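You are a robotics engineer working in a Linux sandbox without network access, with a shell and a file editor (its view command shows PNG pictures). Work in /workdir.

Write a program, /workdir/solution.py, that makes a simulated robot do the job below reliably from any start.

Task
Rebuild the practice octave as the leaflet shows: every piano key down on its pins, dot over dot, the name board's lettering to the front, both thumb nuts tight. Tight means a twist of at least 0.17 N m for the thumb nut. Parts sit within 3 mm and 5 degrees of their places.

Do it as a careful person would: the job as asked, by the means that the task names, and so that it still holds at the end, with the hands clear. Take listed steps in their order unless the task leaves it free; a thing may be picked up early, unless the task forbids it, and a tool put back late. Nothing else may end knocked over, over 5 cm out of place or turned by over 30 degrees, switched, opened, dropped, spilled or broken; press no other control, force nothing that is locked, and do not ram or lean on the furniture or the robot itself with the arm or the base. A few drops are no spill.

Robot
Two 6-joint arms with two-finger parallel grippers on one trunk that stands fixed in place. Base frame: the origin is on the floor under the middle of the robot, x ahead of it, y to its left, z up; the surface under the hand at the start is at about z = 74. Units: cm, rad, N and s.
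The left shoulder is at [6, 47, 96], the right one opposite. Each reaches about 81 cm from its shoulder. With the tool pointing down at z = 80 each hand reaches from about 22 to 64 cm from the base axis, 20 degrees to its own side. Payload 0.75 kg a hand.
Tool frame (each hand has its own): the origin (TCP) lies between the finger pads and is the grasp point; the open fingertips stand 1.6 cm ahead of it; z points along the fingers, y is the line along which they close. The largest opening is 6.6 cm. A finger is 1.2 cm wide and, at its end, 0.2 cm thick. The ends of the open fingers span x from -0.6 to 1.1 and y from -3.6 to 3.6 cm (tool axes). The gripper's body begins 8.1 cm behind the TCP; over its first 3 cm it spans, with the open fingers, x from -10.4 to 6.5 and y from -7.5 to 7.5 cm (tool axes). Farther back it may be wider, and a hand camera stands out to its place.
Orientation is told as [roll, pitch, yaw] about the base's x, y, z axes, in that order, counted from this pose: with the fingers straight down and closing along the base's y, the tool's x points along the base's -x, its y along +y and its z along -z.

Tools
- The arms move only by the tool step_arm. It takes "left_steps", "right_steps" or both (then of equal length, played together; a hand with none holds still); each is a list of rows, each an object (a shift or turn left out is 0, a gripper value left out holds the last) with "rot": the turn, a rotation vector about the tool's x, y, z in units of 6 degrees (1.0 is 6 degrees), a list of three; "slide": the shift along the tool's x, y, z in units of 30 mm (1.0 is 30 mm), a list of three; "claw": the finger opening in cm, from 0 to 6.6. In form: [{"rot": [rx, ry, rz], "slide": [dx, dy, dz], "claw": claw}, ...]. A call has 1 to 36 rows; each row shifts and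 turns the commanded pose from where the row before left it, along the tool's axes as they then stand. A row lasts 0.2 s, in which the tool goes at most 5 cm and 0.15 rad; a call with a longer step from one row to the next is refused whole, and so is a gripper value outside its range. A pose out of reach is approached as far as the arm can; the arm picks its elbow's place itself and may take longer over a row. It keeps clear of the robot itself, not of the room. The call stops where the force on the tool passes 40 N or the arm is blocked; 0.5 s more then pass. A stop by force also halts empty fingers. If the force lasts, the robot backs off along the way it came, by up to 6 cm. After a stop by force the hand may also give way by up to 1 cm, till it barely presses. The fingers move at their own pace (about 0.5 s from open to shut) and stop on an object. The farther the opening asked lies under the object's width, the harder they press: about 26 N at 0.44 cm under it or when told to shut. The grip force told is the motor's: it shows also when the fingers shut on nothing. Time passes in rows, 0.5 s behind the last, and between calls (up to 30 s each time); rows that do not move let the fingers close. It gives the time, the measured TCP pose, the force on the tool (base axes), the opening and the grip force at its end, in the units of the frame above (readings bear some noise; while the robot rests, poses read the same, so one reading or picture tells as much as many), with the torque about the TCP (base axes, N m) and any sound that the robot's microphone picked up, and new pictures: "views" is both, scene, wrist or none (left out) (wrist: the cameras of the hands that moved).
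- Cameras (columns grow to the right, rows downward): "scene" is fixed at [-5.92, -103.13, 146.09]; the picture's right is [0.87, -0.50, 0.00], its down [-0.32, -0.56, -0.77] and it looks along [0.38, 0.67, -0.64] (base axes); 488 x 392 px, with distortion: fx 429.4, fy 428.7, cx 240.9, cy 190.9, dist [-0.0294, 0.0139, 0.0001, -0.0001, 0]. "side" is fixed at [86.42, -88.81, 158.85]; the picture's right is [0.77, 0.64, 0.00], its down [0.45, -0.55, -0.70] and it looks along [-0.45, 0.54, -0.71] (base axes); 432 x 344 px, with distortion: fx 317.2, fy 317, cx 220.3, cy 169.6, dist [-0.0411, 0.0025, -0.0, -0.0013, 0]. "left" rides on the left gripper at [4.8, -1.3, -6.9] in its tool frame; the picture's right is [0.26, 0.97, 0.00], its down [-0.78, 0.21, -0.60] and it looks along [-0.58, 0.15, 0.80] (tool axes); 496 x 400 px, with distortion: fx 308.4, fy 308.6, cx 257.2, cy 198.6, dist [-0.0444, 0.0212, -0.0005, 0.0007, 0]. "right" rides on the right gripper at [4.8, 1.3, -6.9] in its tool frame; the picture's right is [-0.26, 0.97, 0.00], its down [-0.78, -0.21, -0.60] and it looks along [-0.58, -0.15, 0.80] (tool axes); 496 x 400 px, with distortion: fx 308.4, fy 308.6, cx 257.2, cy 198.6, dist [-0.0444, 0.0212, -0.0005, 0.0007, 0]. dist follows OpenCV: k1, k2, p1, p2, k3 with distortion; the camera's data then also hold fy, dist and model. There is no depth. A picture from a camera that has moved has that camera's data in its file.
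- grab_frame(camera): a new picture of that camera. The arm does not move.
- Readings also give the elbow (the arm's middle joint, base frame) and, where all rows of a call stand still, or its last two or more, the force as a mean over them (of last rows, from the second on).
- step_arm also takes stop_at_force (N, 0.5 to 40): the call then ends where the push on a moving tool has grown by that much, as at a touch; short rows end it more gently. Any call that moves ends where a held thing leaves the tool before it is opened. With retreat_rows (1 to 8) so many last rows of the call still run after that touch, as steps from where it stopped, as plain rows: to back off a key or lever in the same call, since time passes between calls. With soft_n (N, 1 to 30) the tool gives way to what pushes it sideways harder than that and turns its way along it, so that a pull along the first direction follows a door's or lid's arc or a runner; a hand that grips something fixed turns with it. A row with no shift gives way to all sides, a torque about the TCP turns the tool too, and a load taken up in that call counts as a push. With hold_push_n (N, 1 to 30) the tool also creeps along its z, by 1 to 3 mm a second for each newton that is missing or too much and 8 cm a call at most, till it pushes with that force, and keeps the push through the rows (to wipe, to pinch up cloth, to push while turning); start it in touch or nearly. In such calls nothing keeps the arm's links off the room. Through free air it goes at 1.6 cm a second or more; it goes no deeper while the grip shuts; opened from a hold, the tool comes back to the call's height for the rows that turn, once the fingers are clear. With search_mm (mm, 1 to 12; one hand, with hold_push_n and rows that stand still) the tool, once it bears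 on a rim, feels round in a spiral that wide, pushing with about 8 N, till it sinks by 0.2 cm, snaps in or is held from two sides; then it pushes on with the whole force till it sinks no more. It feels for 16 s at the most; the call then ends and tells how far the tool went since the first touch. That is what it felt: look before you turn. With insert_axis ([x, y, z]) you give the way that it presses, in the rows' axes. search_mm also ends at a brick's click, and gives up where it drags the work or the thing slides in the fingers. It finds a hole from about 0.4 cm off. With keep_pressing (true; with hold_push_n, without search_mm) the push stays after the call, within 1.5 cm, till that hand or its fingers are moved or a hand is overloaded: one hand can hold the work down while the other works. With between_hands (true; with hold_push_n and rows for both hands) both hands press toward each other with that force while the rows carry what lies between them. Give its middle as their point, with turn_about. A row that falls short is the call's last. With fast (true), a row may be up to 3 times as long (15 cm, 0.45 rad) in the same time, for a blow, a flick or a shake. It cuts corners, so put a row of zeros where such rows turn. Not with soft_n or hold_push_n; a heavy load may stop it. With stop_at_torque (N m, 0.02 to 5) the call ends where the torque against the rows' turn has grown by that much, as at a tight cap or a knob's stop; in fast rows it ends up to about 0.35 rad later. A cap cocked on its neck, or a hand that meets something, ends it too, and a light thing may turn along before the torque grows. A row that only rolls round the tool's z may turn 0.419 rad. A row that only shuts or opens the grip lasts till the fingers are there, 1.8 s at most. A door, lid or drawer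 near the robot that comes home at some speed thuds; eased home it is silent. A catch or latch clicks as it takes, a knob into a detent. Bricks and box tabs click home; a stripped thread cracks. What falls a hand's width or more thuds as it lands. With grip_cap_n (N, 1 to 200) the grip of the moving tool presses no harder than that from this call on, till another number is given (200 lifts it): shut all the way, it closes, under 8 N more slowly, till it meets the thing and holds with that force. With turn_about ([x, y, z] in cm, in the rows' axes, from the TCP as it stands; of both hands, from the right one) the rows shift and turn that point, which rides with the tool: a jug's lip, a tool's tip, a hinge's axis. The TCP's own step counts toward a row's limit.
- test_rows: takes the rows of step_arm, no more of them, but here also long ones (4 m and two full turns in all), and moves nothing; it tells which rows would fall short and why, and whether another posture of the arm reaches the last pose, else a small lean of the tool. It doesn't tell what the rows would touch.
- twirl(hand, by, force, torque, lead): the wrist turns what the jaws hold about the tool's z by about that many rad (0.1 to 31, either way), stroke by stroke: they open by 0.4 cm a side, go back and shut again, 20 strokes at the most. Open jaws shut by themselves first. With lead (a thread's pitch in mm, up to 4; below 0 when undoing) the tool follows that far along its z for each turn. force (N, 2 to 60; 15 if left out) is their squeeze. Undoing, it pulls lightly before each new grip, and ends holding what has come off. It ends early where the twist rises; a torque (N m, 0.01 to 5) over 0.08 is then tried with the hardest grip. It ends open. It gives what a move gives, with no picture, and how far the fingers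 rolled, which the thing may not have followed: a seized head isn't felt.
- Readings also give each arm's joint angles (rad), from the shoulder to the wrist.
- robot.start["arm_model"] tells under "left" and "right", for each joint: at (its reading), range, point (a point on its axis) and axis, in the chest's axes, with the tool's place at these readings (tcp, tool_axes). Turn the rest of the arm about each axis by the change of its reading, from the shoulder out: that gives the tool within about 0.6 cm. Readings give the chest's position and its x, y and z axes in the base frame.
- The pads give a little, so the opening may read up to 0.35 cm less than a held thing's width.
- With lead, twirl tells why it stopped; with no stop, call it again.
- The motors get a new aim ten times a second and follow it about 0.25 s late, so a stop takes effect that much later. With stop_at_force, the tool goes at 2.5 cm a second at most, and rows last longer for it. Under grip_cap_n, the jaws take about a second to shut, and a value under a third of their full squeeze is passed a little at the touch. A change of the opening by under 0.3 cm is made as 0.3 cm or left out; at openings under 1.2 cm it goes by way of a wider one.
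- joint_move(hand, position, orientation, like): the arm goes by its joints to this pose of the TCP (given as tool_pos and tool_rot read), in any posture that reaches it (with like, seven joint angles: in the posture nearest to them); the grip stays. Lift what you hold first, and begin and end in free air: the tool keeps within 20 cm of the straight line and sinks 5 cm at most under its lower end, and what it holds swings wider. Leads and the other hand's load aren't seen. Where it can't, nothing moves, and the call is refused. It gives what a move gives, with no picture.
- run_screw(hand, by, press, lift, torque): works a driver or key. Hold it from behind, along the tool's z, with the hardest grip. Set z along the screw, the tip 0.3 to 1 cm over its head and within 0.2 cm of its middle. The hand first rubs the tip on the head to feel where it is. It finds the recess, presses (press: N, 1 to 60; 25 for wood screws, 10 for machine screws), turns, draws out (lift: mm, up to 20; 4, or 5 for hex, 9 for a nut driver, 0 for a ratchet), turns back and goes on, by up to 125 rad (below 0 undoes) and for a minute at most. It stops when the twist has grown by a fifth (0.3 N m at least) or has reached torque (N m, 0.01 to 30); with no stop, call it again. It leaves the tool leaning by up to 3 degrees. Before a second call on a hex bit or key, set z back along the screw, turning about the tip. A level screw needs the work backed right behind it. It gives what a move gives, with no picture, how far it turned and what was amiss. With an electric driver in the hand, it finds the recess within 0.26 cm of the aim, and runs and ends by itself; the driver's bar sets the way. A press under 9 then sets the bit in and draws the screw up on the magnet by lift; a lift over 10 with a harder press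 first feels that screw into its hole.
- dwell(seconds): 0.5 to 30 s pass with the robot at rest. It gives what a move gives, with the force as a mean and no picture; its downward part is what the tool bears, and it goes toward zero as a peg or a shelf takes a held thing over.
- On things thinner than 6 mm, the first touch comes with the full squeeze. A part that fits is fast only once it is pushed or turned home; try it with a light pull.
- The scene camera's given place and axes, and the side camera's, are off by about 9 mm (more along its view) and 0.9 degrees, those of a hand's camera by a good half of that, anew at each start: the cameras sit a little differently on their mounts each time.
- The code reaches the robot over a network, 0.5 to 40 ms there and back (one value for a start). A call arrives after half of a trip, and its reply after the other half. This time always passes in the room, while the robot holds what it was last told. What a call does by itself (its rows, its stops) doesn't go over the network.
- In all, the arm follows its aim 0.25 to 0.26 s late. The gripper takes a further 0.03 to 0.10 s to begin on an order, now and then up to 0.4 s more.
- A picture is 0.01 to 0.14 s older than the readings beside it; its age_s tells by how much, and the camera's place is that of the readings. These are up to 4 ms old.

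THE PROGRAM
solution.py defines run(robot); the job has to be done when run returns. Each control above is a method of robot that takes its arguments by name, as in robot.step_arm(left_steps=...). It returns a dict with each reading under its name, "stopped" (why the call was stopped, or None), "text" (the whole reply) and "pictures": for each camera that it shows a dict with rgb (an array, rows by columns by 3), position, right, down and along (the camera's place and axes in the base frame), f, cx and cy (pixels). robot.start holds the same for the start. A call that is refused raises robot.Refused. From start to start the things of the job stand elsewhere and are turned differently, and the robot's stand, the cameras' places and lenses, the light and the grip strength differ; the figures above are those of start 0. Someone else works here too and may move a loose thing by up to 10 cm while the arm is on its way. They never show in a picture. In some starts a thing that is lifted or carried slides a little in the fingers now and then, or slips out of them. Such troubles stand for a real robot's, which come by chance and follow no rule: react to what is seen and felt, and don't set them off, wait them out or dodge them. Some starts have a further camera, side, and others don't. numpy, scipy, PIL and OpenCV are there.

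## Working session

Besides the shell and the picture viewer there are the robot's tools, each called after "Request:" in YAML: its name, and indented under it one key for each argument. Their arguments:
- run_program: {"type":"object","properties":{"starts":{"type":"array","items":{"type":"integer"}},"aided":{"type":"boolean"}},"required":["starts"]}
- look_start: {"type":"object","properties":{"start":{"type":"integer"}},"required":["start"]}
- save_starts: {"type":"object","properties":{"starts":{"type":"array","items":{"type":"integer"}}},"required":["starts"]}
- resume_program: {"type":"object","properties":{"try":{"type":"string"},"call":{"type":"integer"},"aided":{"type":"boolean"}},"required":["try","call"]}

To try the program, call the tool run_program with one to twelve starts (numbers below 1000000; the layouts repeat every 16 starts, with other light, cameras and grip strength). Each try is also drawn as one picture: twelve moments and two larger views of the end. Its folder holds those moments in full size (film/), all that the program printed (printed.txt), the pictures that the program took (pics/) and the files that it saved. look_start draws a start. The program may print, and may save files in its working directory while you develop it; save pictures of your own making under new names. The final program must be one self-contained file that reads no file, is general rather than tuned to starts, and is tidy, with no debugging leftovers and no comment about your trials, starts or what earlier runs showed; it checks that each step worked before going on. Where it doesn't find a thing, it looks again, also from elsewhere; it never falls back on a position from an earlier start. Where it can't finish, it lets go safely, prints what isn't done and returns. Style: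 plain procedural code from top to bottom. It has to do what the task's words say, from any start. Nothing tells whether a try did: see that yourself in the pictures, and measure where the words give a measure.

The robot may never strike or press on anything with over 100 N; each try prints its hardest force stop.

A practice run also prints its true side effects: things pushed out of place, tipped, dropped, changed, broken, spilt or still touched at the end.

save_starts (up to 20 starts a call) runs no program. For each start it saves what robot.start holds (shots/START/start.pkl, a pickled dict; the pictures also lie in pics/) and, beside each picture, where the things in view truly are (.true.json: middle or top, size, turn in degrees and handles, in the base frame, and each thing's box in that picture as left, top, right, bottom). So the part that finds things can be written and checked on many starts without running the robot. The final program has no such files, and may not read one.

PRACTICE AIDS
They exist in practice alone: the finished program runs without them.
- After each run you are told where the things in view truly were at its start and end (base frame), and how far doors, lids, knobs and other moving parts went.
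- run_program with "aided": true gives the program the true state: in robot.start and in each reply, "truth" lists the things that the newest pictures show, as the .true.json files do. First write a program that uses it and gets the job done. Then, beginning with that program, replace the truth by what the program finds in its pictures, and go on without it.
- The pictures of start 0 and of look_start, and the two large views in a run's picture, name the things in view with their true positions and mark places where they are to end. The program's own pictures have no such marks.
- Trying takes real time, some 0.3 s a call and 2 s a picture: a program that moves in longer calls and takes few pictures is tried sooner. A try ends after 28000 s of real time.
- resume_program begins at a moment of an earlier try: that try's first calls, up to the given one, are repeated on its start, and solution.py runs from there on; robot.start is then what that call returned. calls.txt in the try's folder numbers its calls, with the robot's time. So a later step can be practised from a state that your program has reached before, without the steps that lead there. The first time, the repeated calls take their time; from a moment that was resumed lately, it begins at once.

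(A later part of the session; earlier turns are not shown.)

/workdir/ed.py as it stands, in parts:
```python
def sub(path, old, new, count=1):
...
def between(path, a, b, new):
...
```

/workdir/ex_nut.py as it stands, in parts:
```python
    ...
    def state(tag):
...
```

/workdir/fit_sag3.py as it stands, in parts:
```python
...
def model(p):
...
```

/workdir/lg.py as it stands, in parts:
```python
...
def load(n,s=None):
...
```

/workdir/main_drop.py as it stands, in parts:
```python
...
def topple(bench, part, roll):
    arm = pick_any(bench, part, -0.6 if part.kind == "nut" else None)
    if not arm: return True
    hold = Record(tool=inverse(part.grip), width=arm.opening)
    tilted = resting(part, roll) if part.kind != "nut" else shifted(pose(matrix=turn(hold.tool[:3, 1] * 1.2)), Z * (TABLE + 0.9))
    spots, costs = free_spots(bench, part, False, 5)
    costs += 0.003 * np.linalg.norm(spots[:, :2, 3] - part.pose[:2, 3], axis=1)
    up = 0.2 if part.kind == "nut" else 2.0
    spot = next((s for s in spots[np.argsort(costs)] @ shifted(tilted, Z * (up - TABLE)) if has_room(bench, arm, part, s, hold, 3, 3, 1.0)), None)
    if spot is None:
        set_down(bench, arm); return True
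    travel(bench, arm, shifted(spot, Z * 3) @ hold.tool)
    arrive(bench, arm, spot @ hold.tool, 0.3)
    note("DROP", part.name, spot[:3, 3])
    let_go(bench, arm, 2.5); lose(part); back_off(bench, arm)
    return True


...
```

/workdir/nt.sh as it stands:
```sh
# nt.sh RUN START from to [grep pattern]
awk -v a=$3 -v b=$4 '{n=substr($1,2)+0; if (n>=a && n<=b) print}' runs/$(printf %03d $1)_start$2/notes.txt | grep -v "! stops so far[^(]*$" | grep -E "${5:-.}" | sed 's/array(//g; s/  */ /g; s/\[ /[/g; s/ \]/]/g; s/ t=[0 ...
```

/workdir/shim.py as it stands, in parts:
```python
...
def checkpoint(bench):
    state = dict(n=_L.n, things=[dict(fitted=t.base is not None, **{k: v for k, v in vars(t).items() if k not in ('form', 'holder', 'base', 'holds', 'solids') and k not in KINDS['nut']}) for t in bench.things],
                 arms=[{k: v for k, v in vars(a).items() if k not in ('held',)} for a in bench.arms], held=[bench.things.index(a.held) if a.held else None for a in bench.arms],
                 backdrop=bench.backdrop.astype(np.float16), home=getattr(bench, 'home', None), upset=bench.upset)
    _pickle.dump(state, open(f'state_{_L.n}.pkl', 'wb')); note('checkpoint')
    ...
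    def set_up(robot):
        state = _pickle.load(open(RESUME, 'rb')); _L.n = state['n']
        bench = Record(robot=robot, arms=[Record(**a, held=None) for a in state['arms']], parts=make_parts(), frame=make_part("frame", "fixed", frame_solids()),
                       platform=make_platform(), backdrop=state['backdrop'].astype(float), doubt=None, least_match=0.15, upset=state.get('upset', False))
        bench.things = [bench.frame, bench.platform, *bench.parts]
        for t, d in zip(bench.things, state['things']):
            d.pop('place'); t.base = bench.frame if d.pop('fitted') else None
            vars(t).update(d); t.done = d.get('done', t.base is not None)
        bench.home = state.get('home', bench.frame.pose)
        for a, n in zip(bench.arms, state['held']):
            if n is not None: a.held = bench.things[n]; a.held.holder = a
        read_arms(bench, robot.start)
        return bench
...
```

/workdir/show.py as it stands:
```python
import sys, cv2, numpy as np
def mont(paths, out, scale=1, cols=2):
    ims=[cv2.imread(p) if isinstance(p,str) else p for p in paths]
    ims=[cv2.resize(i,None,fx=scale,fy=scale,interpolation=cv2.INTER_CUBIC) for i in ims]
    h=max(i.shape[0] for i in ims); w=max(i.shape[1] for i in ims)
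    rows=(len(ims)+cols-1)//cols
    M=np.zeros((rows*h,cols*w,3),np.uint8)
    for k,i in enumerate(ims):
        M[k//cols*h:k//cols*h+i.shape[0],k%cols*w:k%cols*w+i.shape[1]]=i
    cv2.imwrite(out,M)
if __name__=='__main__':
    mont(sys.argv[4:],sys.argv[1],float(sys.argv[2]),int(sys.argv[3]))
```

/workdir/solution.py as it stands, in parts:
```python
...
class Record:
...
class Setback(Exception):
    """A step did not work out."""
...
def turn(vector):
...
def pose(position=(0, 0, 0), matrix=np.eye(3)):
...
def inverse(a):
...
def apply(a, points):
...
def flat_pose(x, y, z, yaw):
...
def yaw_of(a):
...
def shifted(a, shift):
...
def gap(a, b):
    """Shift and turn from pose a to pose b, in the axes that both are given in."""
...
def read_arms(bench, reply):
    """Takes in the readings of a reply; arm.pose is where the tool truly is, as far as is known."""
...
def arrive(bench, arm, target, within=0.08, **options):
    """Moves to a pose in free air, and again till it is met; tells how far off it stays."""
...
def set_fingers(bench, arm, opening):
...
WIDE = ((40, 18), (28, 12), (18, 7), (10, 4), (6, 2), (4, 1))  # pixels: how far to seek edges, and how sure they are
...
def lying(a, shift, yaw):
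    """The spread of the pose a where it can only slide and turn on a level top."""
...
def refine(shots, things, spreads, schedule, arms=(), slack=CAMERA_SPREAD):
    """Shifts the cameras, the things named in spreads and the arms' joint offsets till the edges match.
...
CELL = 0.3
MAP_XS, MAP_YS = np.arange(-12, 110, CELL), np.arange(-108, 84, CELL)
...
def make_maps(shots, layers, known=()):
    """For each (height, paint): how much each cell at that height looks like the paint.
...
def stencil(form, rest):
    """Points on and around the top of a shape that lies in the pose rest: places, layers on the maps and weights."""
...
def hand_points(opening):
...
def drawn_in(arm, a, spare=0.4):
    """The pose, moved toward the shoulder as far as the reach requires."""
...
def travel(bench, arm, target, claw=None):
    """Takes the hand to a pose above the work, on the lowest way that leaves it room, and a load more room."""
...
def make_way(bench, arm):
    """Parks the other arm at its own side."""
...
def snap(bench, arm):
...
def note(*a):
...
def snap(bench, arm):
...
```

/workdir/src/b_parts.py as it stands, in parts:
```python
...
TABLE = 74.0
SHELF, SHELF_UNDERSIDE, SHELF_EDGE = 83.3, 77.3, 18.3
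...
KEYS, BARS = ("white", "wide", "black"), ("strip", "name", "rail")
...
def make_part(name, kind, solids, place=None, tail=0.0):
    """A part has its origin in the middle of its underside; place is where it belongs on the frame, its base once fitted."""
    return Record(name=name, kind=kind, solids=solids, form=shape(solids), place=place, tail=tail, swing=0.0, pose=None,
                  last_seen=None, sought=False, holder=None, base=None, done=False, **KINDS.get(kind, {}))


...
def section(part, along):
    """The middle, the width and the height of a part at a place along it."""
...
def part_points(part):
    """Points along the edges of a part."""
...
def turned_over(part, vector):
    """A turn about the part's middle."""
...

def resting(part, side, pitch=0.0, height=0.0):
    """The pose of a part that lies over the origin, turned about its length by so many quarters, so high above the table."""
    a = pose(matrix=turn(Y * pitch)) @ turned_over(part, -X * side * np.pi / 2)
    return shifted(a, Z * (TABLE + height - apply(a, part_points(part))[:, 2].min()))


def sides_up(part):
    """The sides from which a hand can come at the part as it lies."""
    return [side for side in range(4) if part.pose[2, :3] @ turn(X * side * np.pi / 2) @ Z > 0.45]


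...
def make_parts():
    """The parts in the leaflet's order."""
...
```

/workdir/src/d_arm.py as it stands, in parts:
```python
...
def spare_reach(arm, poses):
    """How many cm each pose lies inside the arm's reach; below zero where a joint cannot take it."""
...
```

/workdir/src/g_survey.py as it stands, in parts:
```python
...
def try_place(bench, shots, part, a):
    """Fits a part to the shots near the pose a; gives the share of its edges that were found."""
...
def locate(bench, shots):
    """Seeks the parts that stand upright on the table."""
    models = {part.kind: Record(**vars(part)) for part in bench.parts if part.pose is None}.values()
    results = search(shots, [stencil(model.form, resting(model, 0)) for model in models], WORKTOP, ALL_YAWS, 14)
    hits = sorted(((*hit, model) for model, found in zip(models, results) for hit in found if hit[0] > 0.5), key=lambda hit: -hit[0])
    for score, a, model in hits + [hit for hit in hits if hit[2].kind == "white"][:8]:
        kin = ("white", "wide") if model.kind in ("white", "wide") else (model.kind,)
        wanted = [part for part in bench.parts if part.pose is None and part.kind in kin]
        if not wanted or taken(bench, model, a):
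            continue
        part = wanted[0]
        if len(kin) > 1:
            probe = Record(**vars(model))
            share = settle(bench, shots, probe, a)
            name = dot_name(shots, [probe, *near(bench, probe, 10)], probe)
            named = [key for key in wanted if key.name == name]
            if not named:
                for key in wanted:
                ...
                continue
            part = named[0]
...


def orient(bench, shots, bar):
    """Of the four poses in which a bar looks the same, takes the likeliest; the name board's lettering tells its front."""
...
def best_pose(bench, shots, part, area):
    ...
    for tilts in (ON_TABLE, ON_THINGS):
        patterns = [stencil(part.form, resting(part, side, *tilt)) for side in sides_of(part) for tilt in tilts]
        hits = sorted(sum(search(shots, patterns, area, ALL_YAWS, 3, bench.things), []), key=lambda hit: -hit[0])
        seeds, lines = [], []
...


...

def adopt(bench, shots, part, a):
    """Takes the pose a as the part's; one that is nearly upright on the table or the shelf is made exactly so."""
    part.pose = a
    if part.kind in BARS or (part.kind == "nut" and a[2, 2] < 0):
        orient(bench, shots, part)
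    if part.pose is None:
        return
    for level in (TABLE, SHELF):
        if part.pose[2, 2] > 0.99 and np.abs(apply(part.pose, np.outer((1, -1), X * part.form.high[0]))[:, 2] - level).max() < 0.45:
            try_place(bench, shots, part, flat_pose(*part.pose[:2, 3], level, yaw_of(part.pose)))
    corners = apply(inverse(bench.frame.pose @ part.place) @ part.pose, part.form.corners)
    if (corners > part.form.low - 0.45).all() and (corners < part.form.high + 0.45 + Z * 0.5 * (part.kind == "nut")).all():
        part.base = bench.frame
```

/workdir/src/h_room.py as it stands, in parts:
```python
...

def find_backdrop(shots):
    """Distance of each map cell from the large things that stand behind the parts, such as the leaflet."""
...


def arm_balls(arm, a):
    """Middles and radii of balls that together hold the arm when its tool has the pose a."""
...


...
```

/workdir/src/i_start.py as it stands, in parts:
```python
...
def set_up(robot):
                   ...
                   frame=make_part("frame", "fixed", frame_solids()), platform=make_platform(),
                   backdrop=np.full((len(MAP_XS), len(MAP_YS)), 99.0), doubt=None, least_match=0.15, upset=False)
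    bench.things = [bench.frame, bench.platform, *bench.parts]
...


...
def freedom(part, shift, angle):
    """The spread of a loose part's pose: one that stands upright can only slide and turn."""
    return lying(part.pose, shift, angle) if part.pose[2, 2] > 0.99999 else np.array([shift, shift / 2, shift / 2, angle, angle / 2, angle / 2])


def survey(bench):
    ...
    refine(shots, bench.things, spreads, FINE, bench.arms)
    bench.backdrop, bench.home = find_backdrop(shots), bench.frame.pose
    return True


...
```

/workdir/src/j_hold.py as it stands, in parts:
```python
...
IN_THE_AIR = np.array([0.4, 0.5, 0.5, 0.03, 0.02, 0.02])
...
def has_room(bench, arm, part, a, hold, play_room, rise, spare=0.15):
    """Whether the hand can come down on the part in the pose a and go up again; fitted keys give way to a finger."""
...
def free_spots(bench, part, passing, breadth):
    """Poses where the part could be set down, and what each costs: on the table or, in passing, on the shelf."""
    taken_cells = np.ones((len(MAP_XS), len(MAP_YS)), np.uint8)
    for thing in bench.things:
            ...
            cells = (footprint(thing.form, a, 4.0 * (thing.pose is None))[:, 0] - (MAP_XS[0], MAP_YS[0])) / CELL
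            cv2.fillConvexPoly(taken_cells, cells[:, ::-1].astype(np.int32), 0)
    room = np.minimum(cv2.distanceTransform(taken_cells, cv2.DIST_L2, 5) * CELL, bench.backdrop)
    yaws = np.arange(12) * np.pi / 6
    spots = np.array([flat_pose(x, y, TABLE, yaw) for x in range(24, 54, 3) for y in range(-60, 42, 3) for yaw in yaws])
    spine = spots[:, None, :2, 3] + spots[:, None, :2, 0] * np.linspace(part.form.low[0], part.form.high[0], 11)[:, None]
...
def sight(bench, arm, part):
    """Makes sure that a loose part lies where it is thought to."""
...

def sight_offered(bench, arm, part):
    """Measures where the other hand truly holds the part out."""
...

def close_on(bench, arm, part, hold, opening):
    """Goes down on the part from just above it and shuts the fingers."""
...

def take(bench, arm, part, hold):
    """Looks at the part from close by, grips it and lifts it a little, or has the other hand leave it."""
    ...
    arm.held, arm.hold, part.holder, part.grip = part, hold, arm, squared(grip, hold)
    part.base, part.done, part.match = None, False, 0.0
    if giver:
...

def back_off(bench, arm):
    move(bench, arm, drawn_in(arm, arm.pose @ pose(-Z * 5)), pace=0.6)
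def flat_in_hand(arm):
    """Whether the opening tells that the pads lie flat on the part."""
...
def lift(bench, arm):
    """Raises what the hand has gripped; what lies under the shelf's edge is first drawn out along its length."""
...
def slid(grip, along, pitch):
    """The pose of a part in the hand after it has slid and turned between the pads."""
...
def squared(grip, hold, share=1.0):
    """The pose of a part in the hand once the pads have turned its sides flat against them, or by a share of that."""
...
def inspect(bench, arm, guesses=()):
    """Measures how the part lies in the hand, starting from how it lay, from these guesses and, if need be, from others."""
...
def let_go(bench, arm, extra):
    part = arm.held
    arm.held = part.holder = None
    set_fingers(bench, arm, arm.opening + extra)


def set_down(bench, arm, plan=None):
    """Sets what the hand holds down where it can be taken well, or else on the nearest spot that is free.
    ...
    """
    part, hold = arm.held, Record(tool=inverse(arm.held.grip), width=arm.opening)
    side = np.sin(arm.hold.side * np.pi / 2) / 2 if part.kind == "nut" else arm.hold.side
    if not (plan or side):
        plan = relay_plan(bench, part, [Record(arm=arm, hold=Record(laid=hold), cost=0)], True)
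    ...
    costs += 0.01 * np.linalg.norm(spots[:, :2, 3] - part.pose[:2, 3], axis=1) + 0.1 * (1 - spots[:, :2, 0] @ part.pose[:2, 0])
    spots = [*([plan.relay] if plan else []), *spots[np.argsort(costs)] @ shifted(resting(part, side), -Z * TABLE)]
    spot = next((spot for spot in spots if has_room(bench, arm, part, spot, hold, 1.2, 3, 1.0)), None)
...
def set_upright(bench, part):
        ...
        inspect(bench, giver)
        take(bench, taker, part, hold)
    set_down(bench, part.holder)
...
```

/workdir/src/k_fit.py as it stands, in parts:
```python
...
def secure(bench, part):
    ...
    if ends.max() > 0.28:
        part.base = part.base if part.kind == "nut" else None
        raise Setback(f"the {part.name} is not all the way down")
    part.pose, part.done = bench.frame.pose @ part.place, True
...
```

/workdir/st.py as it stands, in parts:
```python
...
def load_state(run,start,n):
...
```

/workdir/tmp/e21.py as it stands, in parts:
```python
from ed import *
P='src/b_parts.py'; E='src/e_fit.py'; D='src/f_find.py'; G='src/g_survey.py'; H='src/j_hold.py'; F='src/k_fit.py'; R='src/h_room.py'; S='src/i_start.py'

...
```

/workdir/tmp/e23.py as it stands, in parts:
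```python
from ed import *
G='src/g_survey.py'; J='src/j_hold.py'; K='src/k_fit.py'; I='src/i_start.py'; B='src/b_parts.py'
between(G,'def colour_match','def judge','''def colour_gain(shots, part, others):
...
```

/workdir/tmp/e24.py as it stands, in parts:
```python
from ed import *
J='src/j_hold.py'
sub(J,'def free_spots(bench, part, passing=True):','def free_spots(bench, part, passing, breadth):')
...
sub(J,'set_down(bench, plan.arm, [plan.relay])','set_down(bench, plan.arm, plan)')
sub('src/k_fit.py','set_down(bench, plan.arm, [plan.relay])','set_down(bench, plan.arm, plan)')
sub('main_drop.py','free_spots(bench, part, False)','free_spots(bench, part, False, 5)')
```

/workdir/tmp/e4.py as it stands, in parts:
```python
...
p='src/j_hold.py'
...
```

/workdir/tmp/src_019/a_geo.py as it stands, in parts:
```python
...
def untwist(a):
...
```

```bash
cd /workdir; cat > tmp/e25.py <<'EOF'
from ed import *
J='src/j_hold.py'; B='src/b_parts.py'; G='src/g_survey.py'; I='src/i_start.py'; K='src/k_fit.py'
sub(B,'last_seen=None, sought=False, holder=None,','last_seen=None, sought=False, askew=False, holder=None,')
between(B,'def resting','def sides_up','''def tilted(part, side, pitch):
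    """The pose of a part over the origin, turned about its length by so many quarters, with its lowest point at zero."""
    a = pose(matrix=turn(Y * pitch)) @ turned_over(part, -X * side * np.pi / 2)
    return shifted(a, -Z * apply(a, part_points(part))[:, 2].min())


def resting(part, side):
    """The same, pitched as it comes to rest on a level top."""
    poses = (tilted(part, side, pitch) for pitch in np.arange(-6, 7) / 100)
    return min(poses, key=lambda a: apply(a, section(part, 0.0)[0])[2])


''')
sub(G,'stencil(model.form, resting(model, 0))','stencil(model.form, pose(Z * TABLE))')
sub(G,'''        patterns = [stencil(part.form, resting(part, side, *tilt)) for side in sides_of(part) for tilt in tilts]
''','''        patterns = [stencil(part.form, shifted(tilted(part, side, pitch), Z * (TABLE + height)))
                    for side in sides_of(part) for pitch, height in tilts]
''')
between(G,'def adopt','''    corners = apply(inverse(bench.frame.pose''','''def adopt(bench, shots, part, a):
    """Takes the pose a as the part's; one that nearly rests on the table or the shelf is made to do so exactly."""
    part.pose, part.askew = a, True
    if part.kind in BARS or (part.kind == "nut" and a[2, 2] < 0):
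        orient(bench, shots, part)
    if part.pose is None:
        return
    for side, level in itertools.product(sides_up(part), (TABLE, SHELF)):
        rest = resting(part, side)
        moved = part.pose @ inverse(rest)
        rest = flat_pose(*moved[:2, 3], level, yaw_of(moved)) @ rest
        if np.abs(apply(rest - part.pose, part_points(part))[:, 2]).max() < 0.55:
            part.askew = False
            try_place(bench, shots, part, rest)
''')
sub(I,'''    """The spread of a loose part's pose: one that stands upright can only slide and turn."""
    return lying(part.pose, shift, angle) if part.pose[2, 2] > 0.99999 else np.array([shift, shift / 2, shift / 2, angle, angle / 2, angle / 2])''',
'''    """The spread of a loose part's pose: one that rests on a level top can only slide and turn."""
    return np.repeat([shift, angle], 3) * [1, 0.3, 0.3, 1, 0.5, 0.5] if part.askew else lying(part.pose, shift, angle)''')
sub(K,'''        part.base = part.base if part.kind == "nut" else None
''','''        part.base, part.askew = part.base if part.kind == "nut" else None, True
''')
sub(J,'part.base, part.done, part.match = None, False, 0.0','part.base, part.done, part.askew, part.match = None, False, False, 0.0')
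between(J,'''    part, hold = arm.held, Record(tool=inverse(arm.held.grip), width=arm.opening)''','''    if not (plan or side)''','''    part = arm.held
    side = np.sin(arm.hold.side * np.pi / 2) / 2 if part.kind == "nut" else arm.hold.side
    rest = resting(part, side)
    lowest = apply(rest @ inverse(part.grip), hand_points(arm.opening + 1.2))[:, 2].min()
    hold = Record(tool=inverse(rest) @ shifted(rest @ inverse(part.grip), Z * np.clip(0.15 - lowest, 0, 1)), width=arm.opening)
''')
sub(J,'@ shifted(resting(part, side), -Z * TABLE)]','@ rest]')
between(J,'def sight_offered','def close_on','''def sight_offered(bench, arm, part, shots):
    """Measures where the other hand truly holds the part out, from a new shot and the earlier ones."""
    giver, probe = part.holder, Record(**{**vars(part), "holder": None})
    others = [thing for thing in bench.things if thing is not part]
    shots.append(snap(bench, arm))
    match = refine(shots, [probe, *others], {probe: IN_THE_AIR}, WIDE[1:], slack=None)[probe]
    note("offered", match.overall, match.share, match.count, gap(part.pose, probe.pose))
    if match.overall < 0.18:
        raise Setback(f"the {part.name} is not where the other hand should hold it")
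    giver.trim = probe.pose @ inverse(part.pose) @ giver.trim
    read_arms(bench, bench.reply)


''')
between(J,'def take(','def back_off','''def grasp(bench, arm, part, hold, opening):
    """Goes down on the part from just above it and takes it into the hand."""
    close_on(bench, arm, part, hold, opening)
    grip = inverse(arm.pose) @ part.pose
    arm.held, arm.hold, part.holder, part.grip = part, hold, arm, squared(grip, hold)
    part.base, part.done, part.askew, part.match = None, False, False, 0.0
    return grip


def take(bench, arm, part, hold):
    """Looks at the part from close by, grips it and lifts it a little."""
    make_way(bench, arm)
    travel(bench, arm, drawn_in(arm, part.pose @ hold.tool @ pose(-Z * 7)), claw=6.6)
    sight(bench, arm, part)
    extras = [extra for extra in (2.4 * bool(hold.roll), 1.6, 1.2) if has_room(bench, arm, part, part.pose, hold, extra + 0.4, 0)]
    opening = hold.width + max([0.8, *extras])
    arrive(bench, arm, drawn_in(arm, part.pose @ hold.tool @ pose(-Z * (hold.depth + 0.9 + 2 * abs(hold.roll))), 0.1), 0.2, claw=opening)
    sight(bench, arm, part)
    grip = grasp(bench, arm, part, hold, opening)
    lift(bench, arm)
    guesses = [squared(grip, hold, share) for share in (0.5, 0.0) if not flat_in_hand(arm)]
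    inspect(bench, arm, guesses + [slid(part.grip, 0, pitch) for pitch in (0.13, -0.13, 0.26, -0.26)])


def take_over(bench, arm, part, hold):
    """Takes the part that the other hand holds out, after looking at it from aside and from close by."""
    giver, shots = part.holder, []
    aside = -4 * np.sign(giver.pose[:3, 2] @ (part.pose @ hold.tool)[:3, 1])
    travel(bench, arm, part.pose @ hold.tool @ pose((0, -aside, -7)), claw=6.6)
    sight_offered(bench, arm, part, shots)
    for back in (6, hold.depth + 1.2):
        arrive(bench, arm, part.pose @ hold.tool @ pose(-Z * back), 0.2)
        sight_offered(bench, arm, part, shots)
    grasp(bench, arm, part, hold, 6.6)
    giver.held = None
    set_fingers(bench, giver, giver.opening + 1.6)
    back_off(bench, giver)
    inspect(bench, arm)


''')
sub(J,'''    aside = -4 * np.sign(giver.pose[:3, 2] @ (part.pose @ hold.tool)[:3, 1])
    travel(bench, arm, part.pose @ hold.tool @ pose((0, -aside, -7)), claw=6.6)''','''    aside = 4 * np.sign(giver.pose[:3, 2] @ (part.pose @ hold.tool)[:3, 1])
    travel(bench, arm, part.pose @ hold.tool @ pose((0, aside, -7)), claw=6.6)''')
sub(J,'''    for back in (6, hold.depth + 1.2):
        arrive(bench, arm, part.pose @ hold.tool @ pose(-Z * back), 0.2)
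        sight_offered(bench, arm, part, shots)
    grasp(bench, arm, part, hold, 6.6)''','''    for back, opening in ((6, 6.6), (hold.depth + 1.2, hold.width + 2)):
        arrive(bench, arm, part.pose @ hold.tool @ pose(-Z * back), 0.2, claw=opening)
        sight_offered(bench, arm, part, shots)
    grasp(bench, arm, part, hold, opening)''')
sub(J,'take(bench, taker, part, hold)','take_over(bench, taker, part, hold)')
sub('main_drop.py','''    tilted = resting(part, roll) if part.kind != "nut" else shifted(pose(matrix=turn(hold.tool[:3, 1] * 1.2)), Z * (TABLE + 0.9))''','''    lean = tilted(part, roll, 0) if part.kind != "nut" else shifted(pose(matrix=turn(hold.tool[:3, 1] * 1.2)), Z * 0.9)''')
sub('main_drop.py','shifted(tilted, Z * (up - TABLE))','shifted(lean, Z * up)')
EOF
python - < tmp/e25.py; ./build.sh main_drop.py; python chk.py solution.py | grep -v _L; N=22 W=150 timeout 570 bash mk.sh "2 101" "5 102"
```

```text
unused ['_os', '_refine', 'advance', 'bring_frame_near']
== 2 101: Traceback (most recent call last):
  File "/workdir/solution.py", line 2414, in run
    try: _run(_L)
         ~~~~^^^^
  File "/workdir/solution.py", line 2347, in run
    free_hands(bench)
    ~~~~~~~~~~^^^^^^^
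  File "/workdir/solution.py", line 2269, in free_hands
    set_down(bench, arm)
    ~~~~~~~~^^^^^^^^^^^^
  File "/workdir/solution.py", line 1861, in set_down
    raise Setback(f"there is no room for the {part.name}")
<run_path>.Setback: there is no room for the rail
green key True
Setback: there is no free way for the hand.
Setback: there is no room for the rail.
rail False
Setback: there is no room for the rail.
front strip False
Setback: there is no room for the rail.
name board False
mock: placed 0 nuts [None, None] calls 395 real 96
== 5 102:    <mock 171> green key fell [-0.022  0.573 -2.138 -0.628 -0.055  0.019] up [-0.045  0.999  0.   ]
Traceback (most recent call last):
  File "/workdir/solution.py", line 2414, in run
    try: _run(_L)
         ~~~~^^^^
  File "/workdir/solution.py", line 2347, in run
    free_hands(bench)
    ~~~~~~~~~~^^^^^^^
  File "/workdir/solution.py", line 2269, in free_hands
    set_down(bench, arm)
    ~~~~~~~~^^^^^^^^^^^^
  File "/workdir/solution.py", line 1861, in set_down
    raise Setback(f"there is no room for the {part.name}")
<run_path>.Setback: there is no room for the rail
green key True
Setback: there is no room for the rail.
rail False
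Setback: there is no room for the rail.
front strip False
Setback: there is no room for the rail.
name board False
mock: placed 0 nuts [None, None] calls 246 real 67
```

```bash
cd /workdir; grep -E "meeting|offered|FLIP" runs/900_start101/notes.txt | tail -n 22 | sed 's/  */ /g' | cut -c1-120; ./nt.sh 900 101 385 396 | head -8; ./nt.sh 900 102 215 246 | head -24; python - <<'EOF'
from st import *
import glob
for s in (101,102):
    n=max(int(f.split('_')[-1][:-4]) for f in glob.glob(f'runs/900_start{s}/state_*'))
    b=load_state(900,s,n); arm=[a for a in b.arms if a.held][0]; p=arm.held
    print(arm.side, arm.hold.side, untwist(inverse(p.grip)), arm.opening)
    sp,c=free_spots(b,p,True,arm.opening); print(len(sp))
    rest=resting(p,arm.hold.side); T=sp@rest@inverse(p.grip); print((spare_reach(arm,T)>1).sum(), apply(rest@inverse(p.grip),hand_points(3))[:,2].min())
EOF
```

```text
[207 t=418] meeting left -2.88 0 4.83 -0.2
[211 t=427] offered 0.77 0.8 120.0 [ 0.011 0.006 0.031 0.001 -0. -0.001]
[213 t=430] offered 0.81 0.82 235.0 [ 0.001 0.01 -0.011 -0.002 -0. 0. ]
[215 t=433] offered 0.81 0.81 375.0 [-0.002 -0.006 0.003 -0.002 -0. -0. ]
[259 t=515] meeting left 0.26 0 -4.2 0
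[263 t=524] offered 0.69 0.69 206.0 [0.013 0.025 0.012 0.001 0. 0. ]
[265 t=527] offered 0.71 0.7 440.0 [-0.003 -0.022 -0.003 -0.008 -0.003 0.001]
[267 t=529] offered 0.7 0.69 698.0 [-0.001 -0.013 0.001 -0.003 -0.001 -0. ]
[312 t=627] meeting left -2.88 0 9.2 -0.3
[316 t=636] offered 0.68 0.69 249.0 [ 0.033 0.02 0.01 -0.002 -0.001 -0.001]
[318 t=639] offered 0.67 0.65 484.0 [-0.029 -0.026 0.009 -0.001 -0. 0.001]
[320 t=641] offered 0.68 0.66 720.0 [ 0.005 -0.001 0.003 0.001 0. -0. ]
[341 t=680] FLIP rail
[341 t=680] meeting right -0.26 1 -4.2 -0.3
[345 t=690] offered 0.7 0.33 128.0 [-0.028 -0.045 0.016 0.001 -0.004 -0.002]
[347 t=693] offered 0.71 0.44 215.0 [-0.069 0.025 0.002 0.004 -0.001 0.001]
[349 t=696] offered 0.68 0.48 316.0 [-0.014 0.02 0.012 0.001 0.001 -0.001]
[354 t=702] meeting left 3.14 0 0.3 0
[382 t=769] meeting left -2.36 0 4.77 0.3
[386 t=780] offered 0.72 0.29 152.0 [ 0.07 0.161 0.031 0.006 0.008 -0.001]
[388 t=783] offered 0.74 0.32 308.0 [0.009 0.018 0.011 0.009 0.01 0.002]
[390 t=786] offered 0.71 0.31 461.0 [-0.037 0.029 -0.004 0.013 0.015 0.003]
[386] offered 0.72 0.29 152.0 [0.07 0.161 0.031 0.006 0.008 -0.001]
[388] offered 0.74 0.32 308.0 [0.009 0.018 0.011 0.009 0.01 0.002]
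[390] offered 0.71 0.31 461.0 [-0.037 0.029 -0.004 0.013 0.015 0.003]
[392] gripped 1.65 [-0.003 0.009 0.005 0. 0.001 -0.]
[395] inspect 0.66 0.27 205.0 0.65 26.0 [0. -0.018 -0.001 -0.01 0.001 0.001] [-0.027 -0.006 0.02 0.001 0.001 0.]
[395] SETBACK there is no room for the rail
[395] checkpoint
[395] SETBACK there is no room for the rail
[215] sight rail right 0.67 0.67 197.0 [-0.02 0.046 -0. -0. -0. -0.001] [-0.044 0.014 -0.134 0.003 0.002 0.002]
[217] gripped 1.65 [-0.004 -0.051 0.008 -0.001 -0. -0.]
[219] inspect 0.61 0.59 176.0 0.0 0.0 [-0. -0.009 0.062 -0.003 0.004 -0.001] [-0.016 -0.038 -0.037 0. -0.001 -0.]
[219] FLIP rail
[219] meeting right -0.26 1 -4.2 -0.3
[221] inspect 0.68 0.43 123.0 0.84 135.0 [-0.001 -0.005 -0.149 0.001 -0.001 -0.001] [0.005 0.03 -0.014 0.001 0. -0.]
[223] offered 0.69 0.34 122.0 [-0.047 0.004 0.014 -0. -0.001 -0.004]
[225] offered 0.69 0.45 193.0 [-0.014 -0. -0.001 0. -0. 0.]
[227] offered 0.69 0.49 270.0 [-0.016 0.013 0.005 0. 0. -0.]
[229] gripped 0.97 [0.004 -0.002 -0.006 0. -0. 0.]
[232] inspect 0.66 0.0 34.0 0.83 498.0 [-0. 0.005 -0.07 0.001 0. -0.] [-0.014 0.001 -0.014 -0. 0.001 0.]
[232] meeting left 3.14 0 0.3 0
[235] inspect 0.78 0.0 95.0 0.84 597.0 [0. 0.004 -0.035 -0. 0. -0.001] [0.007 -0.015 -0.003 0.001 0.001 0.]
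[237] offered 0.76 0.3 159.0 [-0.008 -0.021 -0.012 -0.005 0.001 -0.002]
[239] offered 0.77 0.33 317.0 [-0.002 0.052 -0.009 0.017 0.001 0.002]
[241] offered 0.75 0.31 505.0 [-0.011 0.01 0.006 0.007 -0.001 -0.]
[243] gripped 1.65 [-0. 0.002 -0.005 -0. 0.001 -0.001]
[246] inspect 0.62 0.24 167.0 0.0 0.0 [0. -0.002 0.009 -0.002 0.001 -0.] [0.027 -0.019 -0.02 0. -0.001 -0.002]
[246] SETBACK there is no room for the rail
[246] checkpoint
[246] SETBACK there is no room for the rail
[246] checkpoint
[246] SETBACK there is no room for the rail
[246] checkpoint
right 0 [ 4.763 -0.004  1.938  0.001 -2.842 -0.014] 1.6500000000000015
112
0 0.30504780139383825
right 0 [ 0.298 -0.002  1.966 -0.     3.141  0.004] 1.6500000000000015
32
0 0.3314622626107193
```

View /workdir/start0/pics/000_side.png

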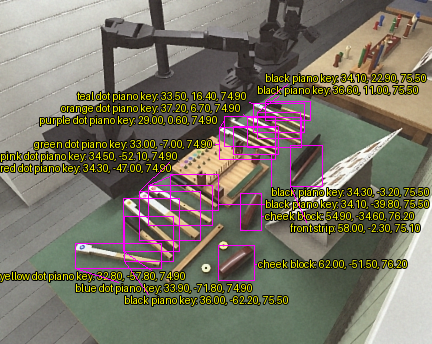

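```bash
cd /workdir; python - <<'EOF'
from dev import *
L = pickle.load(open('/workdir/tmp/layouts.pkl', 'rb'))
for k in range(16):
    home, poses = L[k]; P=make_parts()
    c=np.vstack([apply(a,p.form.corners.reshape(-1,3)) for p,a in zip(P,poses)])
    print(k, home[:2,3].round(0), c.min(0)[:2].round(0), c.max(0)[:2].round(0))
EOF
```

```text
0 [ 22. -25.] [ 16. -79.] [64. 25.]
1 [ 26. -15.] [ 22. -62.] [70. 35.]
2 [ 26. -15.] [ 21. -66.] [72. 37.]
3 [ 26. -15.] [ 22. -69.] [74. 38.]
4 [27. -5.] [ 20. -52.] [74. 47.]
5 [ 27. -15.] [ 22. -61.] [76. 37.]
6 [ 26. -15.] [ 22. -59.] [73. 40.]
7 [ 26. -15.] [ 21. -65.] [69. 38.]
8 [ 27. -15.] [ 22. -66.] [78. 37.]
9 [ 27. -15.] [ 21. -58.] [72. 34.]
10 [ 27. -15.] [ 21. -62.] [75. 39.]
11 [ 26. -20.] [ 22. -68.] [76. 36.]
12 [22. -5.] [ 18. -50.] [80. 51.]
13 [31. -5.] [ 27. -53.] [76. 47.]
14 [ 26. -15.] [ 21. -64.] [81. 40.]
15 [ 21. -15.] [ 17. -60.] [64. 41.]
```

```bash
cd /workdir; cat > tmp/e26.py <<'EOF'
from ed import *
J='src/j_hold.py'; H='src/h_room.py'; I='src/i_start.py'
between(H,'def find_backdrop','def arm_balls','''def map_table(bench, shots):
    """Notes which map cells are table, and how far each is from the large things behind the parts, such as the leaflet."""
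    table = make_maps(shots, [(TABLE, "table")], bench.things)[0] > 0.45
    bench.worktop = cv2.morphologyEx(table.astype(np.uint8), cv2.MORPH_CLOSE, np.ones((15, 15)))
    large = cv2.morphologyEx((~table & (MAP_XS > 57)[:, None]).astype(np.uint8), cv2.MORPH_OPEN, np.ones((35, 35)))
    bench.backdrop = cv2.distanceTransform(1 - large, cv2.DIST_L2, 5) * CELL


''')
sub(I,'''    bench.backdrop, bench.home = find_backdrop(shots), bench.frame.pose
''','''    map_table(bench, shots)
    bench.home = bench.frame.pose
''')
sub(J,'taken_cells = np.ones((len(MAP_XS), len(MAP_YS)), np.uint8)','free_cells = bench.worktop.copy()')
sub(J,'cv2.fillConvexPoly(taken_cells,','cv2.fillConvexPoly(free_cells,')
sub(J,'room = np.minimum(cv2.distanceTransform(taken_cells, cv2.DIST_L2, 5) * CELL, bench.backdrop)','room = cv2.distanceTransform(free_cells, cv2.DIST_L2, 5) * CELL')
sub(J,'for x in range(24, 54, 3) for y in range(-60, 42, 3)','for x in range(24, 57, 3) for y in range(-75, 58, 3)')
sub('shim.py',"backdrop=bench.backdrop.astype(np.float16),","backdrop=bench.backdrop.astype(np.float16), worktop=getattr(bench, 'worktop', None),")
sub('shim.py',"doubt=None, least_match=0.15, upset=state","worktop=state.get('worktop', np.ones(state['backdrop'].shape, np.uint8)), doubt=None, least_match=0.15, upset=state")
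sub('st.py',"doubt=None,","worktop=state.get('worktop',np.ones(state['backdrop'].shape,np.uint8)),doubt=None,")
EOF
python - < tmp/e26.py; ./build.sh main_drop.py; python chk.py solution.py | grep -v _L; N=22 W=150 timeout 570 bash mk.sh "2 101" "5 102"
```

```text
unused ['_os', '_refine', 'advance', 'bring_frame_near']
== 2 101:    <mock 49> name board fell [-0.115 -0.392 -1.866  0.68  -0.394 -0.002] up [-0. -1. -0.]
name board True
   <mock 112> front strip fell [ 0.252  0.418 -1.781 -0.686  0.395  0.   ] up [-0.  1.  0.]
front strip True
   <mock 174> thumb nut fell [ 0.176 -0.62   0.114  0.396  0.052  0.015] up [ 0. -1.  0.]
   <mock 199> thumb nut fell [ 0.718 -1.245 -0.531  0.683  0.389 -0.01 ] up [-0.  0. -1.]
   <mock 199> hit thumb nut -0.64 0
thumb nut True
   <mock 222> cheek block fell [ 0.006 -0.856 -1.639  0.787 -0.003 -0.001] up [-0. -1.  0.]
cheek block True
   <mock 274> black key fell [ 0.003 -0.454 -1.841  0.793 -0.001 -0.002] up [-0.  1. -0.]
black key True
   <mock 327> green key fell [ 0.02  -0.566 -1.84   0.622  0.     0.002] up [ 0. -1.  0.]
green key True
Setback: there is no free way for the hand.
rail True
front strip True
name board True
mock: placed 0 nuts [None, None] calls 555 real 113
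== 5 102:    <mock 49> name board fell [ 0.003 -0.496 -1.836  0.781 -0.001 -0.002] up [-0.  1.  0.]
name board True
   <mock 111> front strip fell [ 0.011 -0.472 -1.804  0.787  0.    -0.002] up [-0.  1.  0.]
front strip True
   <mock 172> thumb nut fell [-0.424 -0.278  0.134  0.166 -0.371 -0.05 ] up [ 0.383 -0.924 -0.   ]
Setback: the hands cannot get at the place of the thumb nut.
thumb nut False
   <mock 195> cheek block fell [ 0.797  0.519 -1.659 -0.398  0.701 -0.004] up [-0.  1. -0.]
cheek block True
   <mock 247> black key fell [-0.435 -0.263 -1.791  0.394 -0.68   0.002] up [-0. -1. -0.]
black key True
   <mock 301> green key fell [-0.868 -0.7   -2.144  0.36  -0.517  0.017] up [-0.045  0.999  0.   ]
green key True
rail True
front strip True
name board True
mock: placed 0 nuts [None, None] calls 502 real 101
```

Request:
run_program:
  starts: [50,53,56,59]
  aided: true

```text
start 50: the program ran to its end; ended at 410 s after 191 calls; force stops 0; side effects: none; picture: runs/021_start50/film.png
truly, at the start (base frame, cm): red dot piano key middle [34.1, -37.5, 74.9], turned -93.0 degrees; orange dot piano key middle [36.7, 17.9, 74.9], turned -93.0 degrees; yellow dot piano key middle [43.2, -46.2, 74.9], turned -89.0 degrees; green dot piano key middle [38.0, 1.5, 74.9], turned -84.0 degrees; teal dot piano key middle [39.2, 26.7, 74.9], turned -87.0 degrees; blue dot piano key middle [38.0, -57.5, 74.9], turned -90.0 degrees; purple dot piano key middle [37.4, 11.8, 74.9], turned -91.0 degrees; pink dot piano key middle [35.9, -42.0, 74.9], turned -91.0 degrees; black piano key middle [37.3, 21.9, 75.5], turned -90.0 degrees; black piano key middle [39.4, 6.8, 75.5], turned -90.0 degrees; black piano key middle [36.5, -33.3, 75.5],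 turned -90.0 degrees; black piano key middle [32.3, -50.9, 75.5], turned -90.0 degrees; black piano key middle [32.9, 34.9, 75.5], turned -94.0 degrees; cheek block middle [61.7, -20.7, 76.2], turned -158.0 degrees; cheek block middle [60.3, -4.4, 76.2], turned 35.0 degrees; front strip middle [68.1, 25.9, 75.1], turned 69.0 degrees
truly, at the end (base frame, cm): red dot piano key middle [34.1, -37.5, 74.9], turned -93.0 degrees; orange dot piano key middle [36.7, 17.9, 74.9], turned -93.0 degrees; yellow dot piano key middle [43.2, -46.2, 74.9], turned -89.0 degrees; green dot piano key middle [38.0, 1.5, 74.9], turned -84.0 degrees; teal dot piano key middle [39.2, 26.7, 74.9], turned -87.0 degrees; blue dot piano key middle [38.0, -57.5, 74.9], turned -90.0 degrees; purple dot piano key middle [37.4, 11.8, 74.9], turned -91.0 degrees; pink dot piano key middle [35.9, -42.0, 74.9], turned -91.0 degrees; black piano key middle [37.3, 21.9, 75.5], turned -90.0 degrees; black piano key middle [39.4, 6.8, 75.5], turned -90.0 degrees; black piano key middle [36.5, -33.3, 75.5], turned -90.0 degrees; black piano key middle [32.3, -50.9, 75.5], turned -90.0 degrees; black piano key middle [32.9, 34.9, 75.5], turned -94.0 degrees; cheek block middle [61.7, -20.7, 76.2], turned -158.0 degrees; cheek block middle [60.3, -4.4, 76.2], turned 35.0 degrees; front strip middle [36.4, -71.7, 75.1], turned 179.0 degrees
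name board True
front strip True
Setback: the thumb nut is not where it was.
Traceback (most recent call last):
  File "solution.py", line 2416, in run
    try: _run(_L)
         ~~~~^^^^
  File "solution.py", line 2343, in run
    persist(bench, 2, topple, P[k], roll * sign)
    ~~~~~~~^^^^^^^^^^^^^^^^^^^^^^^^^^^^^^^^^^^^^
  File "solution.py", line 2282, in persist
    if step(bench, *arguments):
       ~~~~^^^^^^^^^^^^^^^^^^^
  File "solution.py", line 2300, in topple
    arm = pick_any(bench, part, -0.6 if part.kind == "nut" else None)
  File "solution.py", line 2292, in pick_any
    picks = [p for p in picking_ways(bench, part, 0, 0.9) if pitch is None or p.hold.pitch == pitch]
                        ~~~~~~~~~~~~^^^^^^^^^^^^^^^^^^^^^
  File "solution.py", line 1677, in picking_ways
    and has_room(bench, arm, part, part.pose, hold, play_room, 1)):
        ~~~~~~~~^^^^^^^^^^^^^^^^^^^^^^^^^^^^^^^^^^^^^^^^^^^^^^^^^
  File "solution.py", line 1603, in has_room
    tool = a @ hold.tool
           ~~^~~~~~~~~~~
ValueError: matmul: Input operand 0 does not have enough dimensions (has 0, gufunc core with signature (n?,k),(k,m?)->(n?,m?) requires 1)

start 53: the program ran to its end; ended at 366 s after 158 calls; force stops 0; side effects: none; picture: runs/021_start53/film.png
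truly, at the start (base frame, cm): red dot piano key middle [38.8, -35.6, 74.9], turned -88.0 degrees; orange dot piano key middle [39.6, 15.7, 74.9], turned -90.0 degrees; yellow dot piano key middle [37.4, -46.0, 74.9], turned -88.0 degrees; green dot piano key middle [39.4, 2.4, 74.9], turned -86.0 degrees; teal dot piano key middle [35.9, 27.5, 74.9], turned -96.0 degrees; blue dot piano key middle [34.8, -55.8, 74.9], turned -89.0 degrees; purple dot piano key middle [38.0, 11.8, 74.9], turned -90.0 degrees; pink dot piano key middle [37.5, -40.7, 74.9], turned -90.0 degrees; black piano key middle [38.4, 21.4, 75.5], turned -84.0 degrees; black piano key middle [41.0, 6.7, 75.5], turned -89.0 degrees; black piano key middle [47.8, -30.2, 75.5], turned -87.0 degrees; black piano key middle [39.4, -51.4, 75.5], turned -87.0 degrees; black piano key middle [46.6, 35.0, 75.5], turned -83.0 degrees; cheek block middle [62.6, -6.4, 76.2], turned -150.0 degrees; cheek block middle [63.6, -21.1, 76.2], turned 48.0 degrees; front strip middle [55.6, 17.3, 75.1], turned -86.0 degrees
truly, at the end (base frame, cm): red dot piano key middle [38.8, -35.6, 74.9], turned -88.0 degrees; orange dot piano key middle [39.6, 15.7, 74.9], turned -90.0 degrees; yellow dot piano key middle [37.4, -46.0, 74.9], turned -88.0 degrees; green dot piano key middle [39.4, 2.4, 74.9], turned -86.0 degrees; teal dot piano key middle [35.9, 27.5, 74.9], turned -96.0 degrees; blue dot piano key middle [34.8, -55.8, 74.9], turned -89.0 degrees; purple dot piano key middle [38.0, 11.8, 74.9], turned -90.0 degrees; pink dot piano key middle [37.5, -40.7, 74.9], turned -90.0 degrees; black piano key middle [38.4, 21.4, 75.5], turned -84.0 degrees; black piano key middle [41.0, 6.7, 75.5], turned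 -89.0 degrees; black piano key middle [47.8, -30.2, 75.5], turned -87.0 degrees; black piano key middle [39.4, -51.4, 75.5], turned -87.0 degrees; black piano key middle [46.6, 35.0, 75.5], turned -83.0 degrees; cheek block middle [65.7, -4.1, 75.2], turned 30.0 degrees; cheek block middle [63.6, -21.1, 76.2], turned 48.0 degrees; front strip middle [38.7, 42.4, 75.1], turned 0.0 degrees
name board True
front strip True
thumb nut True
Setback: the cheek block slipped out of the hand.
Traceback (most recent call last):
  File "solution.py", line 2416, in run
    try: _run(_L)
         ~~~~^^^^
  File "solution.py", line 2343, in run
    persist(bench, 2, topple, P[k], roll * sign)
    ~~~~~~~^^^^^^^^^^^^^^^^^^^^^^^^^^^^^^^^^^^^^
  File "solution.py", line 2282, in persist
    if step(bench, *arguments):
       ~~~~^^^^^^^^^^^^^^^^^^^
  File "solution.py", line 2300, in topple
    arm = pick_any(bench, part, -0.6 if part.kind == "nut" else None)
  File "solution.py", line 2292, in pick_any
    picks = [p for p in picking_ways(bench, part, 0, 0.9) if pitch is None or p.hold.pitch == pitch]
                        ~~~~~~~~~~~~^^^^^^^^^^^^^^^^^^^^^
  File "solution.py", line 1677, in picking_ways
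    and has_room(bench, arm, part, part.pose, hold, play_room, 1)):
        ~~~~~~~~^^^^^^^^^^^^^^^^^^^^^^^^^^^^^^^^^^^^^^^^^^^^^^^^^
  File "solution.py", line 1603, in has_room
    tool = a @ hold.tool
           ~~^~~~~~~~~~~
ValueError: matmul: Input operand 0 does not have enough dimensions (has 0, gufunc core with signature (n?,k),(k,m?)->(n?,m?) requires 1)

start 56: the program ran to its end; ended at 987 s after 388 calls; force stops 0; side effects: none; picture: runs/021_start56/film.png
truly, at the start (base frame, cm): red dot piano key middle [40.0, -36.8, 74.9], turned -91.0 degrees; orange dot piano key middle [39.3, 16.1, 74.9], turned -88.0 degrees; yellow dot piano key middle [39.1, -47.5, 74.9], turned -91.0 degrees; green dot piano key middle [34.9, 3.0, 74.9], turned -92.0 degrees; teal dot piano key middle [35.7, 27.3, 74.9], turned -89.0 degrees; blue dot piano key middle [34.7, -61.6, 74.9], turned -105.0 degrees; purple dot piano key middle [38.0, 11.8, 74.9], turned -90.0 degrees; pink dot piano key middle [42.2, -42.0, 74.9], turned -87.0 degrees; black piano key middle [36.9, 21.8, 75.5], turned -88.0 degrees; black piano key middle [38.9, 7.4, 75.5], turned -87.0 degrees; black piano key middle [37.2, -32.1, 75.5], turned -94.0 degrees; black piano key middle [36.1, -52.3, 75.5], turned -85.0 degrees; black piano key middle [41.0, 34.5, 75.5], turned -77.0 degrees; cheek block middle [63.1, -5.9, 76.2], turned -109.0 degrees; cheek block middle [63.6, -28.3, 76.2], turned 30.0 degrees; front strip middle [54.7, 15.3, 75.1], turned -91.0 degrees
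truly, at the end (base frame, cm): red dot piano key middle [40.0, -36.8, 74.9], turned -91.0 degrees; orange dot piano key middle [39.3, 16.1, 74.9], turned -88.0 degrees; yellow dot piano key middle [39.1, -47.5, 74.9], turned -91.0 degrees; green dot piano key middle [35.2, 2.9, 74.9], turned -92.0 degrees; teal dot piano key middle [35.7, 27.3, 74.9], turned -89.0 degrees; blue dot piano key middle [34.7, -61.6, 74.9], turned -105.0 degrees; purple dot piano key middle [38.0, 11.8, 74.9], turned -90.0 degrees; pink dot piano key middle [42.2, -42.0, 74.9], turned -87.0 degrees; black piano key middle [36.9, 21.8, 75.5], turned -88.0 degrees; black piano key middle [38.9, 7.4, 75.5], turned -87.0 degrees; black piano key middle [37.2, -32.1, 75.5], turned -94.0 degrees; black piano key middle [36.1, -52.3, 75.5], turned -85.0 degrees; black piano key middle [53.6, 35.9, 75.5], turned 89.0 degrees; cheek block middle [32.5, 42.1, 76.2], turned -89.0 degrees; cheek block middle [63.6, -28.3, 76.2], turned 30.0 degrees; front strip middle [53.4, -56.7, 75.1], turned 179.0 degrees
Setback: the name board is not where it was.
Setback: not in sight.
Setback: not in sight.
Setback: not in sight.
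name board False
Setback: the grip missed the front strip.
front strip True
thumb nut True
cheek block True
black key True
Setback: the green key slipped out of the hand.
Traceback (most recent call last):
  File "solution.py", line 2416, in run
    try: _run(_L)
         ~~~~^^^^
  File "solution.py", line 2343, in run
    persist(bench, 2, topple, P[k], roll * sign)
    ~~~~~~~^^^^^^^^^^^^^^^^^^^^^^^^^^^^^^^^^^^^^
  File "solution.py", line 2282, in persist
    if step(bench, *arguments):
       ~~~~^^^^^^^^^^^^^^^^^^^
  File "solution.py", line 2300, in topple
    arm = pick_any(bench, part, -0.6 if part.kind == "nut" else None)
  File "solution.py", line 2292, in pick_any
    picks = [p for p in picking_ways(bench, part, 0, 0.9) if pitch is None or p.hold.pitch == pitch]
                        ~~~~~~~~~~~~^^^^^^^^^^^^^^^^^^^^^
  File "solution.py", line 1677, in picking_ways
    and has_room(bench, arm, part, part.pose, hold, play_room, 1)):
        ~~~~~~~~^^^^^^^^^^^^^^^^^^^^^^^^^^^^^^^^^^^^^^^^^^^^^^^^^
  File "solution.py", line 1603, in has_room
    tool = a @ hold.tool
           ~~^~~~~~~~~~~
ValueError: matmul: Input operand 0 does not have enough dimensions (has 0, gufunc core with signature (n?,k),(k,m?)->(n?,m?) requires 1)

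start 59: the program ran to its end; ended at 946 s after 452 calls; force stops 0; side effects: none; picture: runs/021_start59/film.png
truly, at the start (base frame, cm): red dot piano key middle [39.0, -41.7, 74.9], turned -89.0 degrees; orange dot piano key middle [37.8, 13.5, 74.9], turned -92.0 degrees; yellow dot piano key middle [36.2, -52.4, 74.9], turned -94.0 degrees; green dot piano key middle [38.5, -3.2, 74.9], turned -96.0 degrees; teal dot piano key middle [42.7, 21.4, 74.9], turned 87.0 degrees; blue dot piano key middle [36.3, -64.4, 74.9], turned -96.0 degrees; purple dot piano key middle [35.3, 6.7, 74.9], turned -90.0 degrees; pink dot piano key middle [39.3, -46.1, 74.9], turned -91.0 degrees; black piano key middle [39.4, 17.2, 75.5], turned -90.0 degrees; black piano key middle [37.4, 3.1, 75.5], turned -90.0 degrees; black piano key middle [49.2, -36.2, 75.5], turned -92.0 degrees; black piano key middle [33.4, -58.3, 75.5], turned -97.0 degrees; black piano key middle [38.0, 27.8, 75.5], turned -90.0 degrees; cheek block middle [58.3, -8.3, 76.2], turned -171.0 degrees; cheek block middle [62.4, -30.8, 76.2], turned -100.0 degrees; front strip middle [42.3, 33.9, 75.1], turned -174.0 degrees
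truly, at the end (base frame, cm): red dot piano key middle [39.0, -41.7, 74.9], turned -89.0 degrees; orange dot piano key middle [37.8, 13.5, 74.9], turned -92.0 degrees; yellow dot piano key middle [36.2, -52.4, 74.9], turned -94.0 degrees; green dot piano key middle [36.4, -3.1, 74.9], turned -90.0 degrees; teal dot piano key middle [42.7, 21.4, 74.9], turned 87.0 degrees; blue dot piano key middle [36.3, -64.4, 74.9], turned -96.0 degrees; purple dot piano key middle [35.3, 6.7, 74.9], turned -90.0 degrees; pink dot piano key middle [39.3, -46.1, 74.9], turned -91.0 degrees; black piano key middle [39.4, 17.2, 75.5], turned -90.0 degrees; black piano key middle [37.4, 3.1, 75.5], turned -90.0 degrees; black piano key middle [49.2, -36.2, 75.5], turned -92.0 degrees; black piano key middle [33.4, -58.3, 75.5], turned -97.0 degrees; black piano key middle [39.7, 32.9, 75.5], turned 89.0 degrees; cheek block middle [56.2, 5.7, 76.2], turned -180.0 degrees; cheek block middle [62.4, -30.8, 76.2], turned -100.0 degrees; front strip middle [36.3, -0.2, 75.1], turned 179.0 degrees
name board True
front strip True
thumb nut True
cheek block True
black key True
green key True
rail True
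front strip True
Setback: the name board is not where the other hand should hold it.
name board True
```

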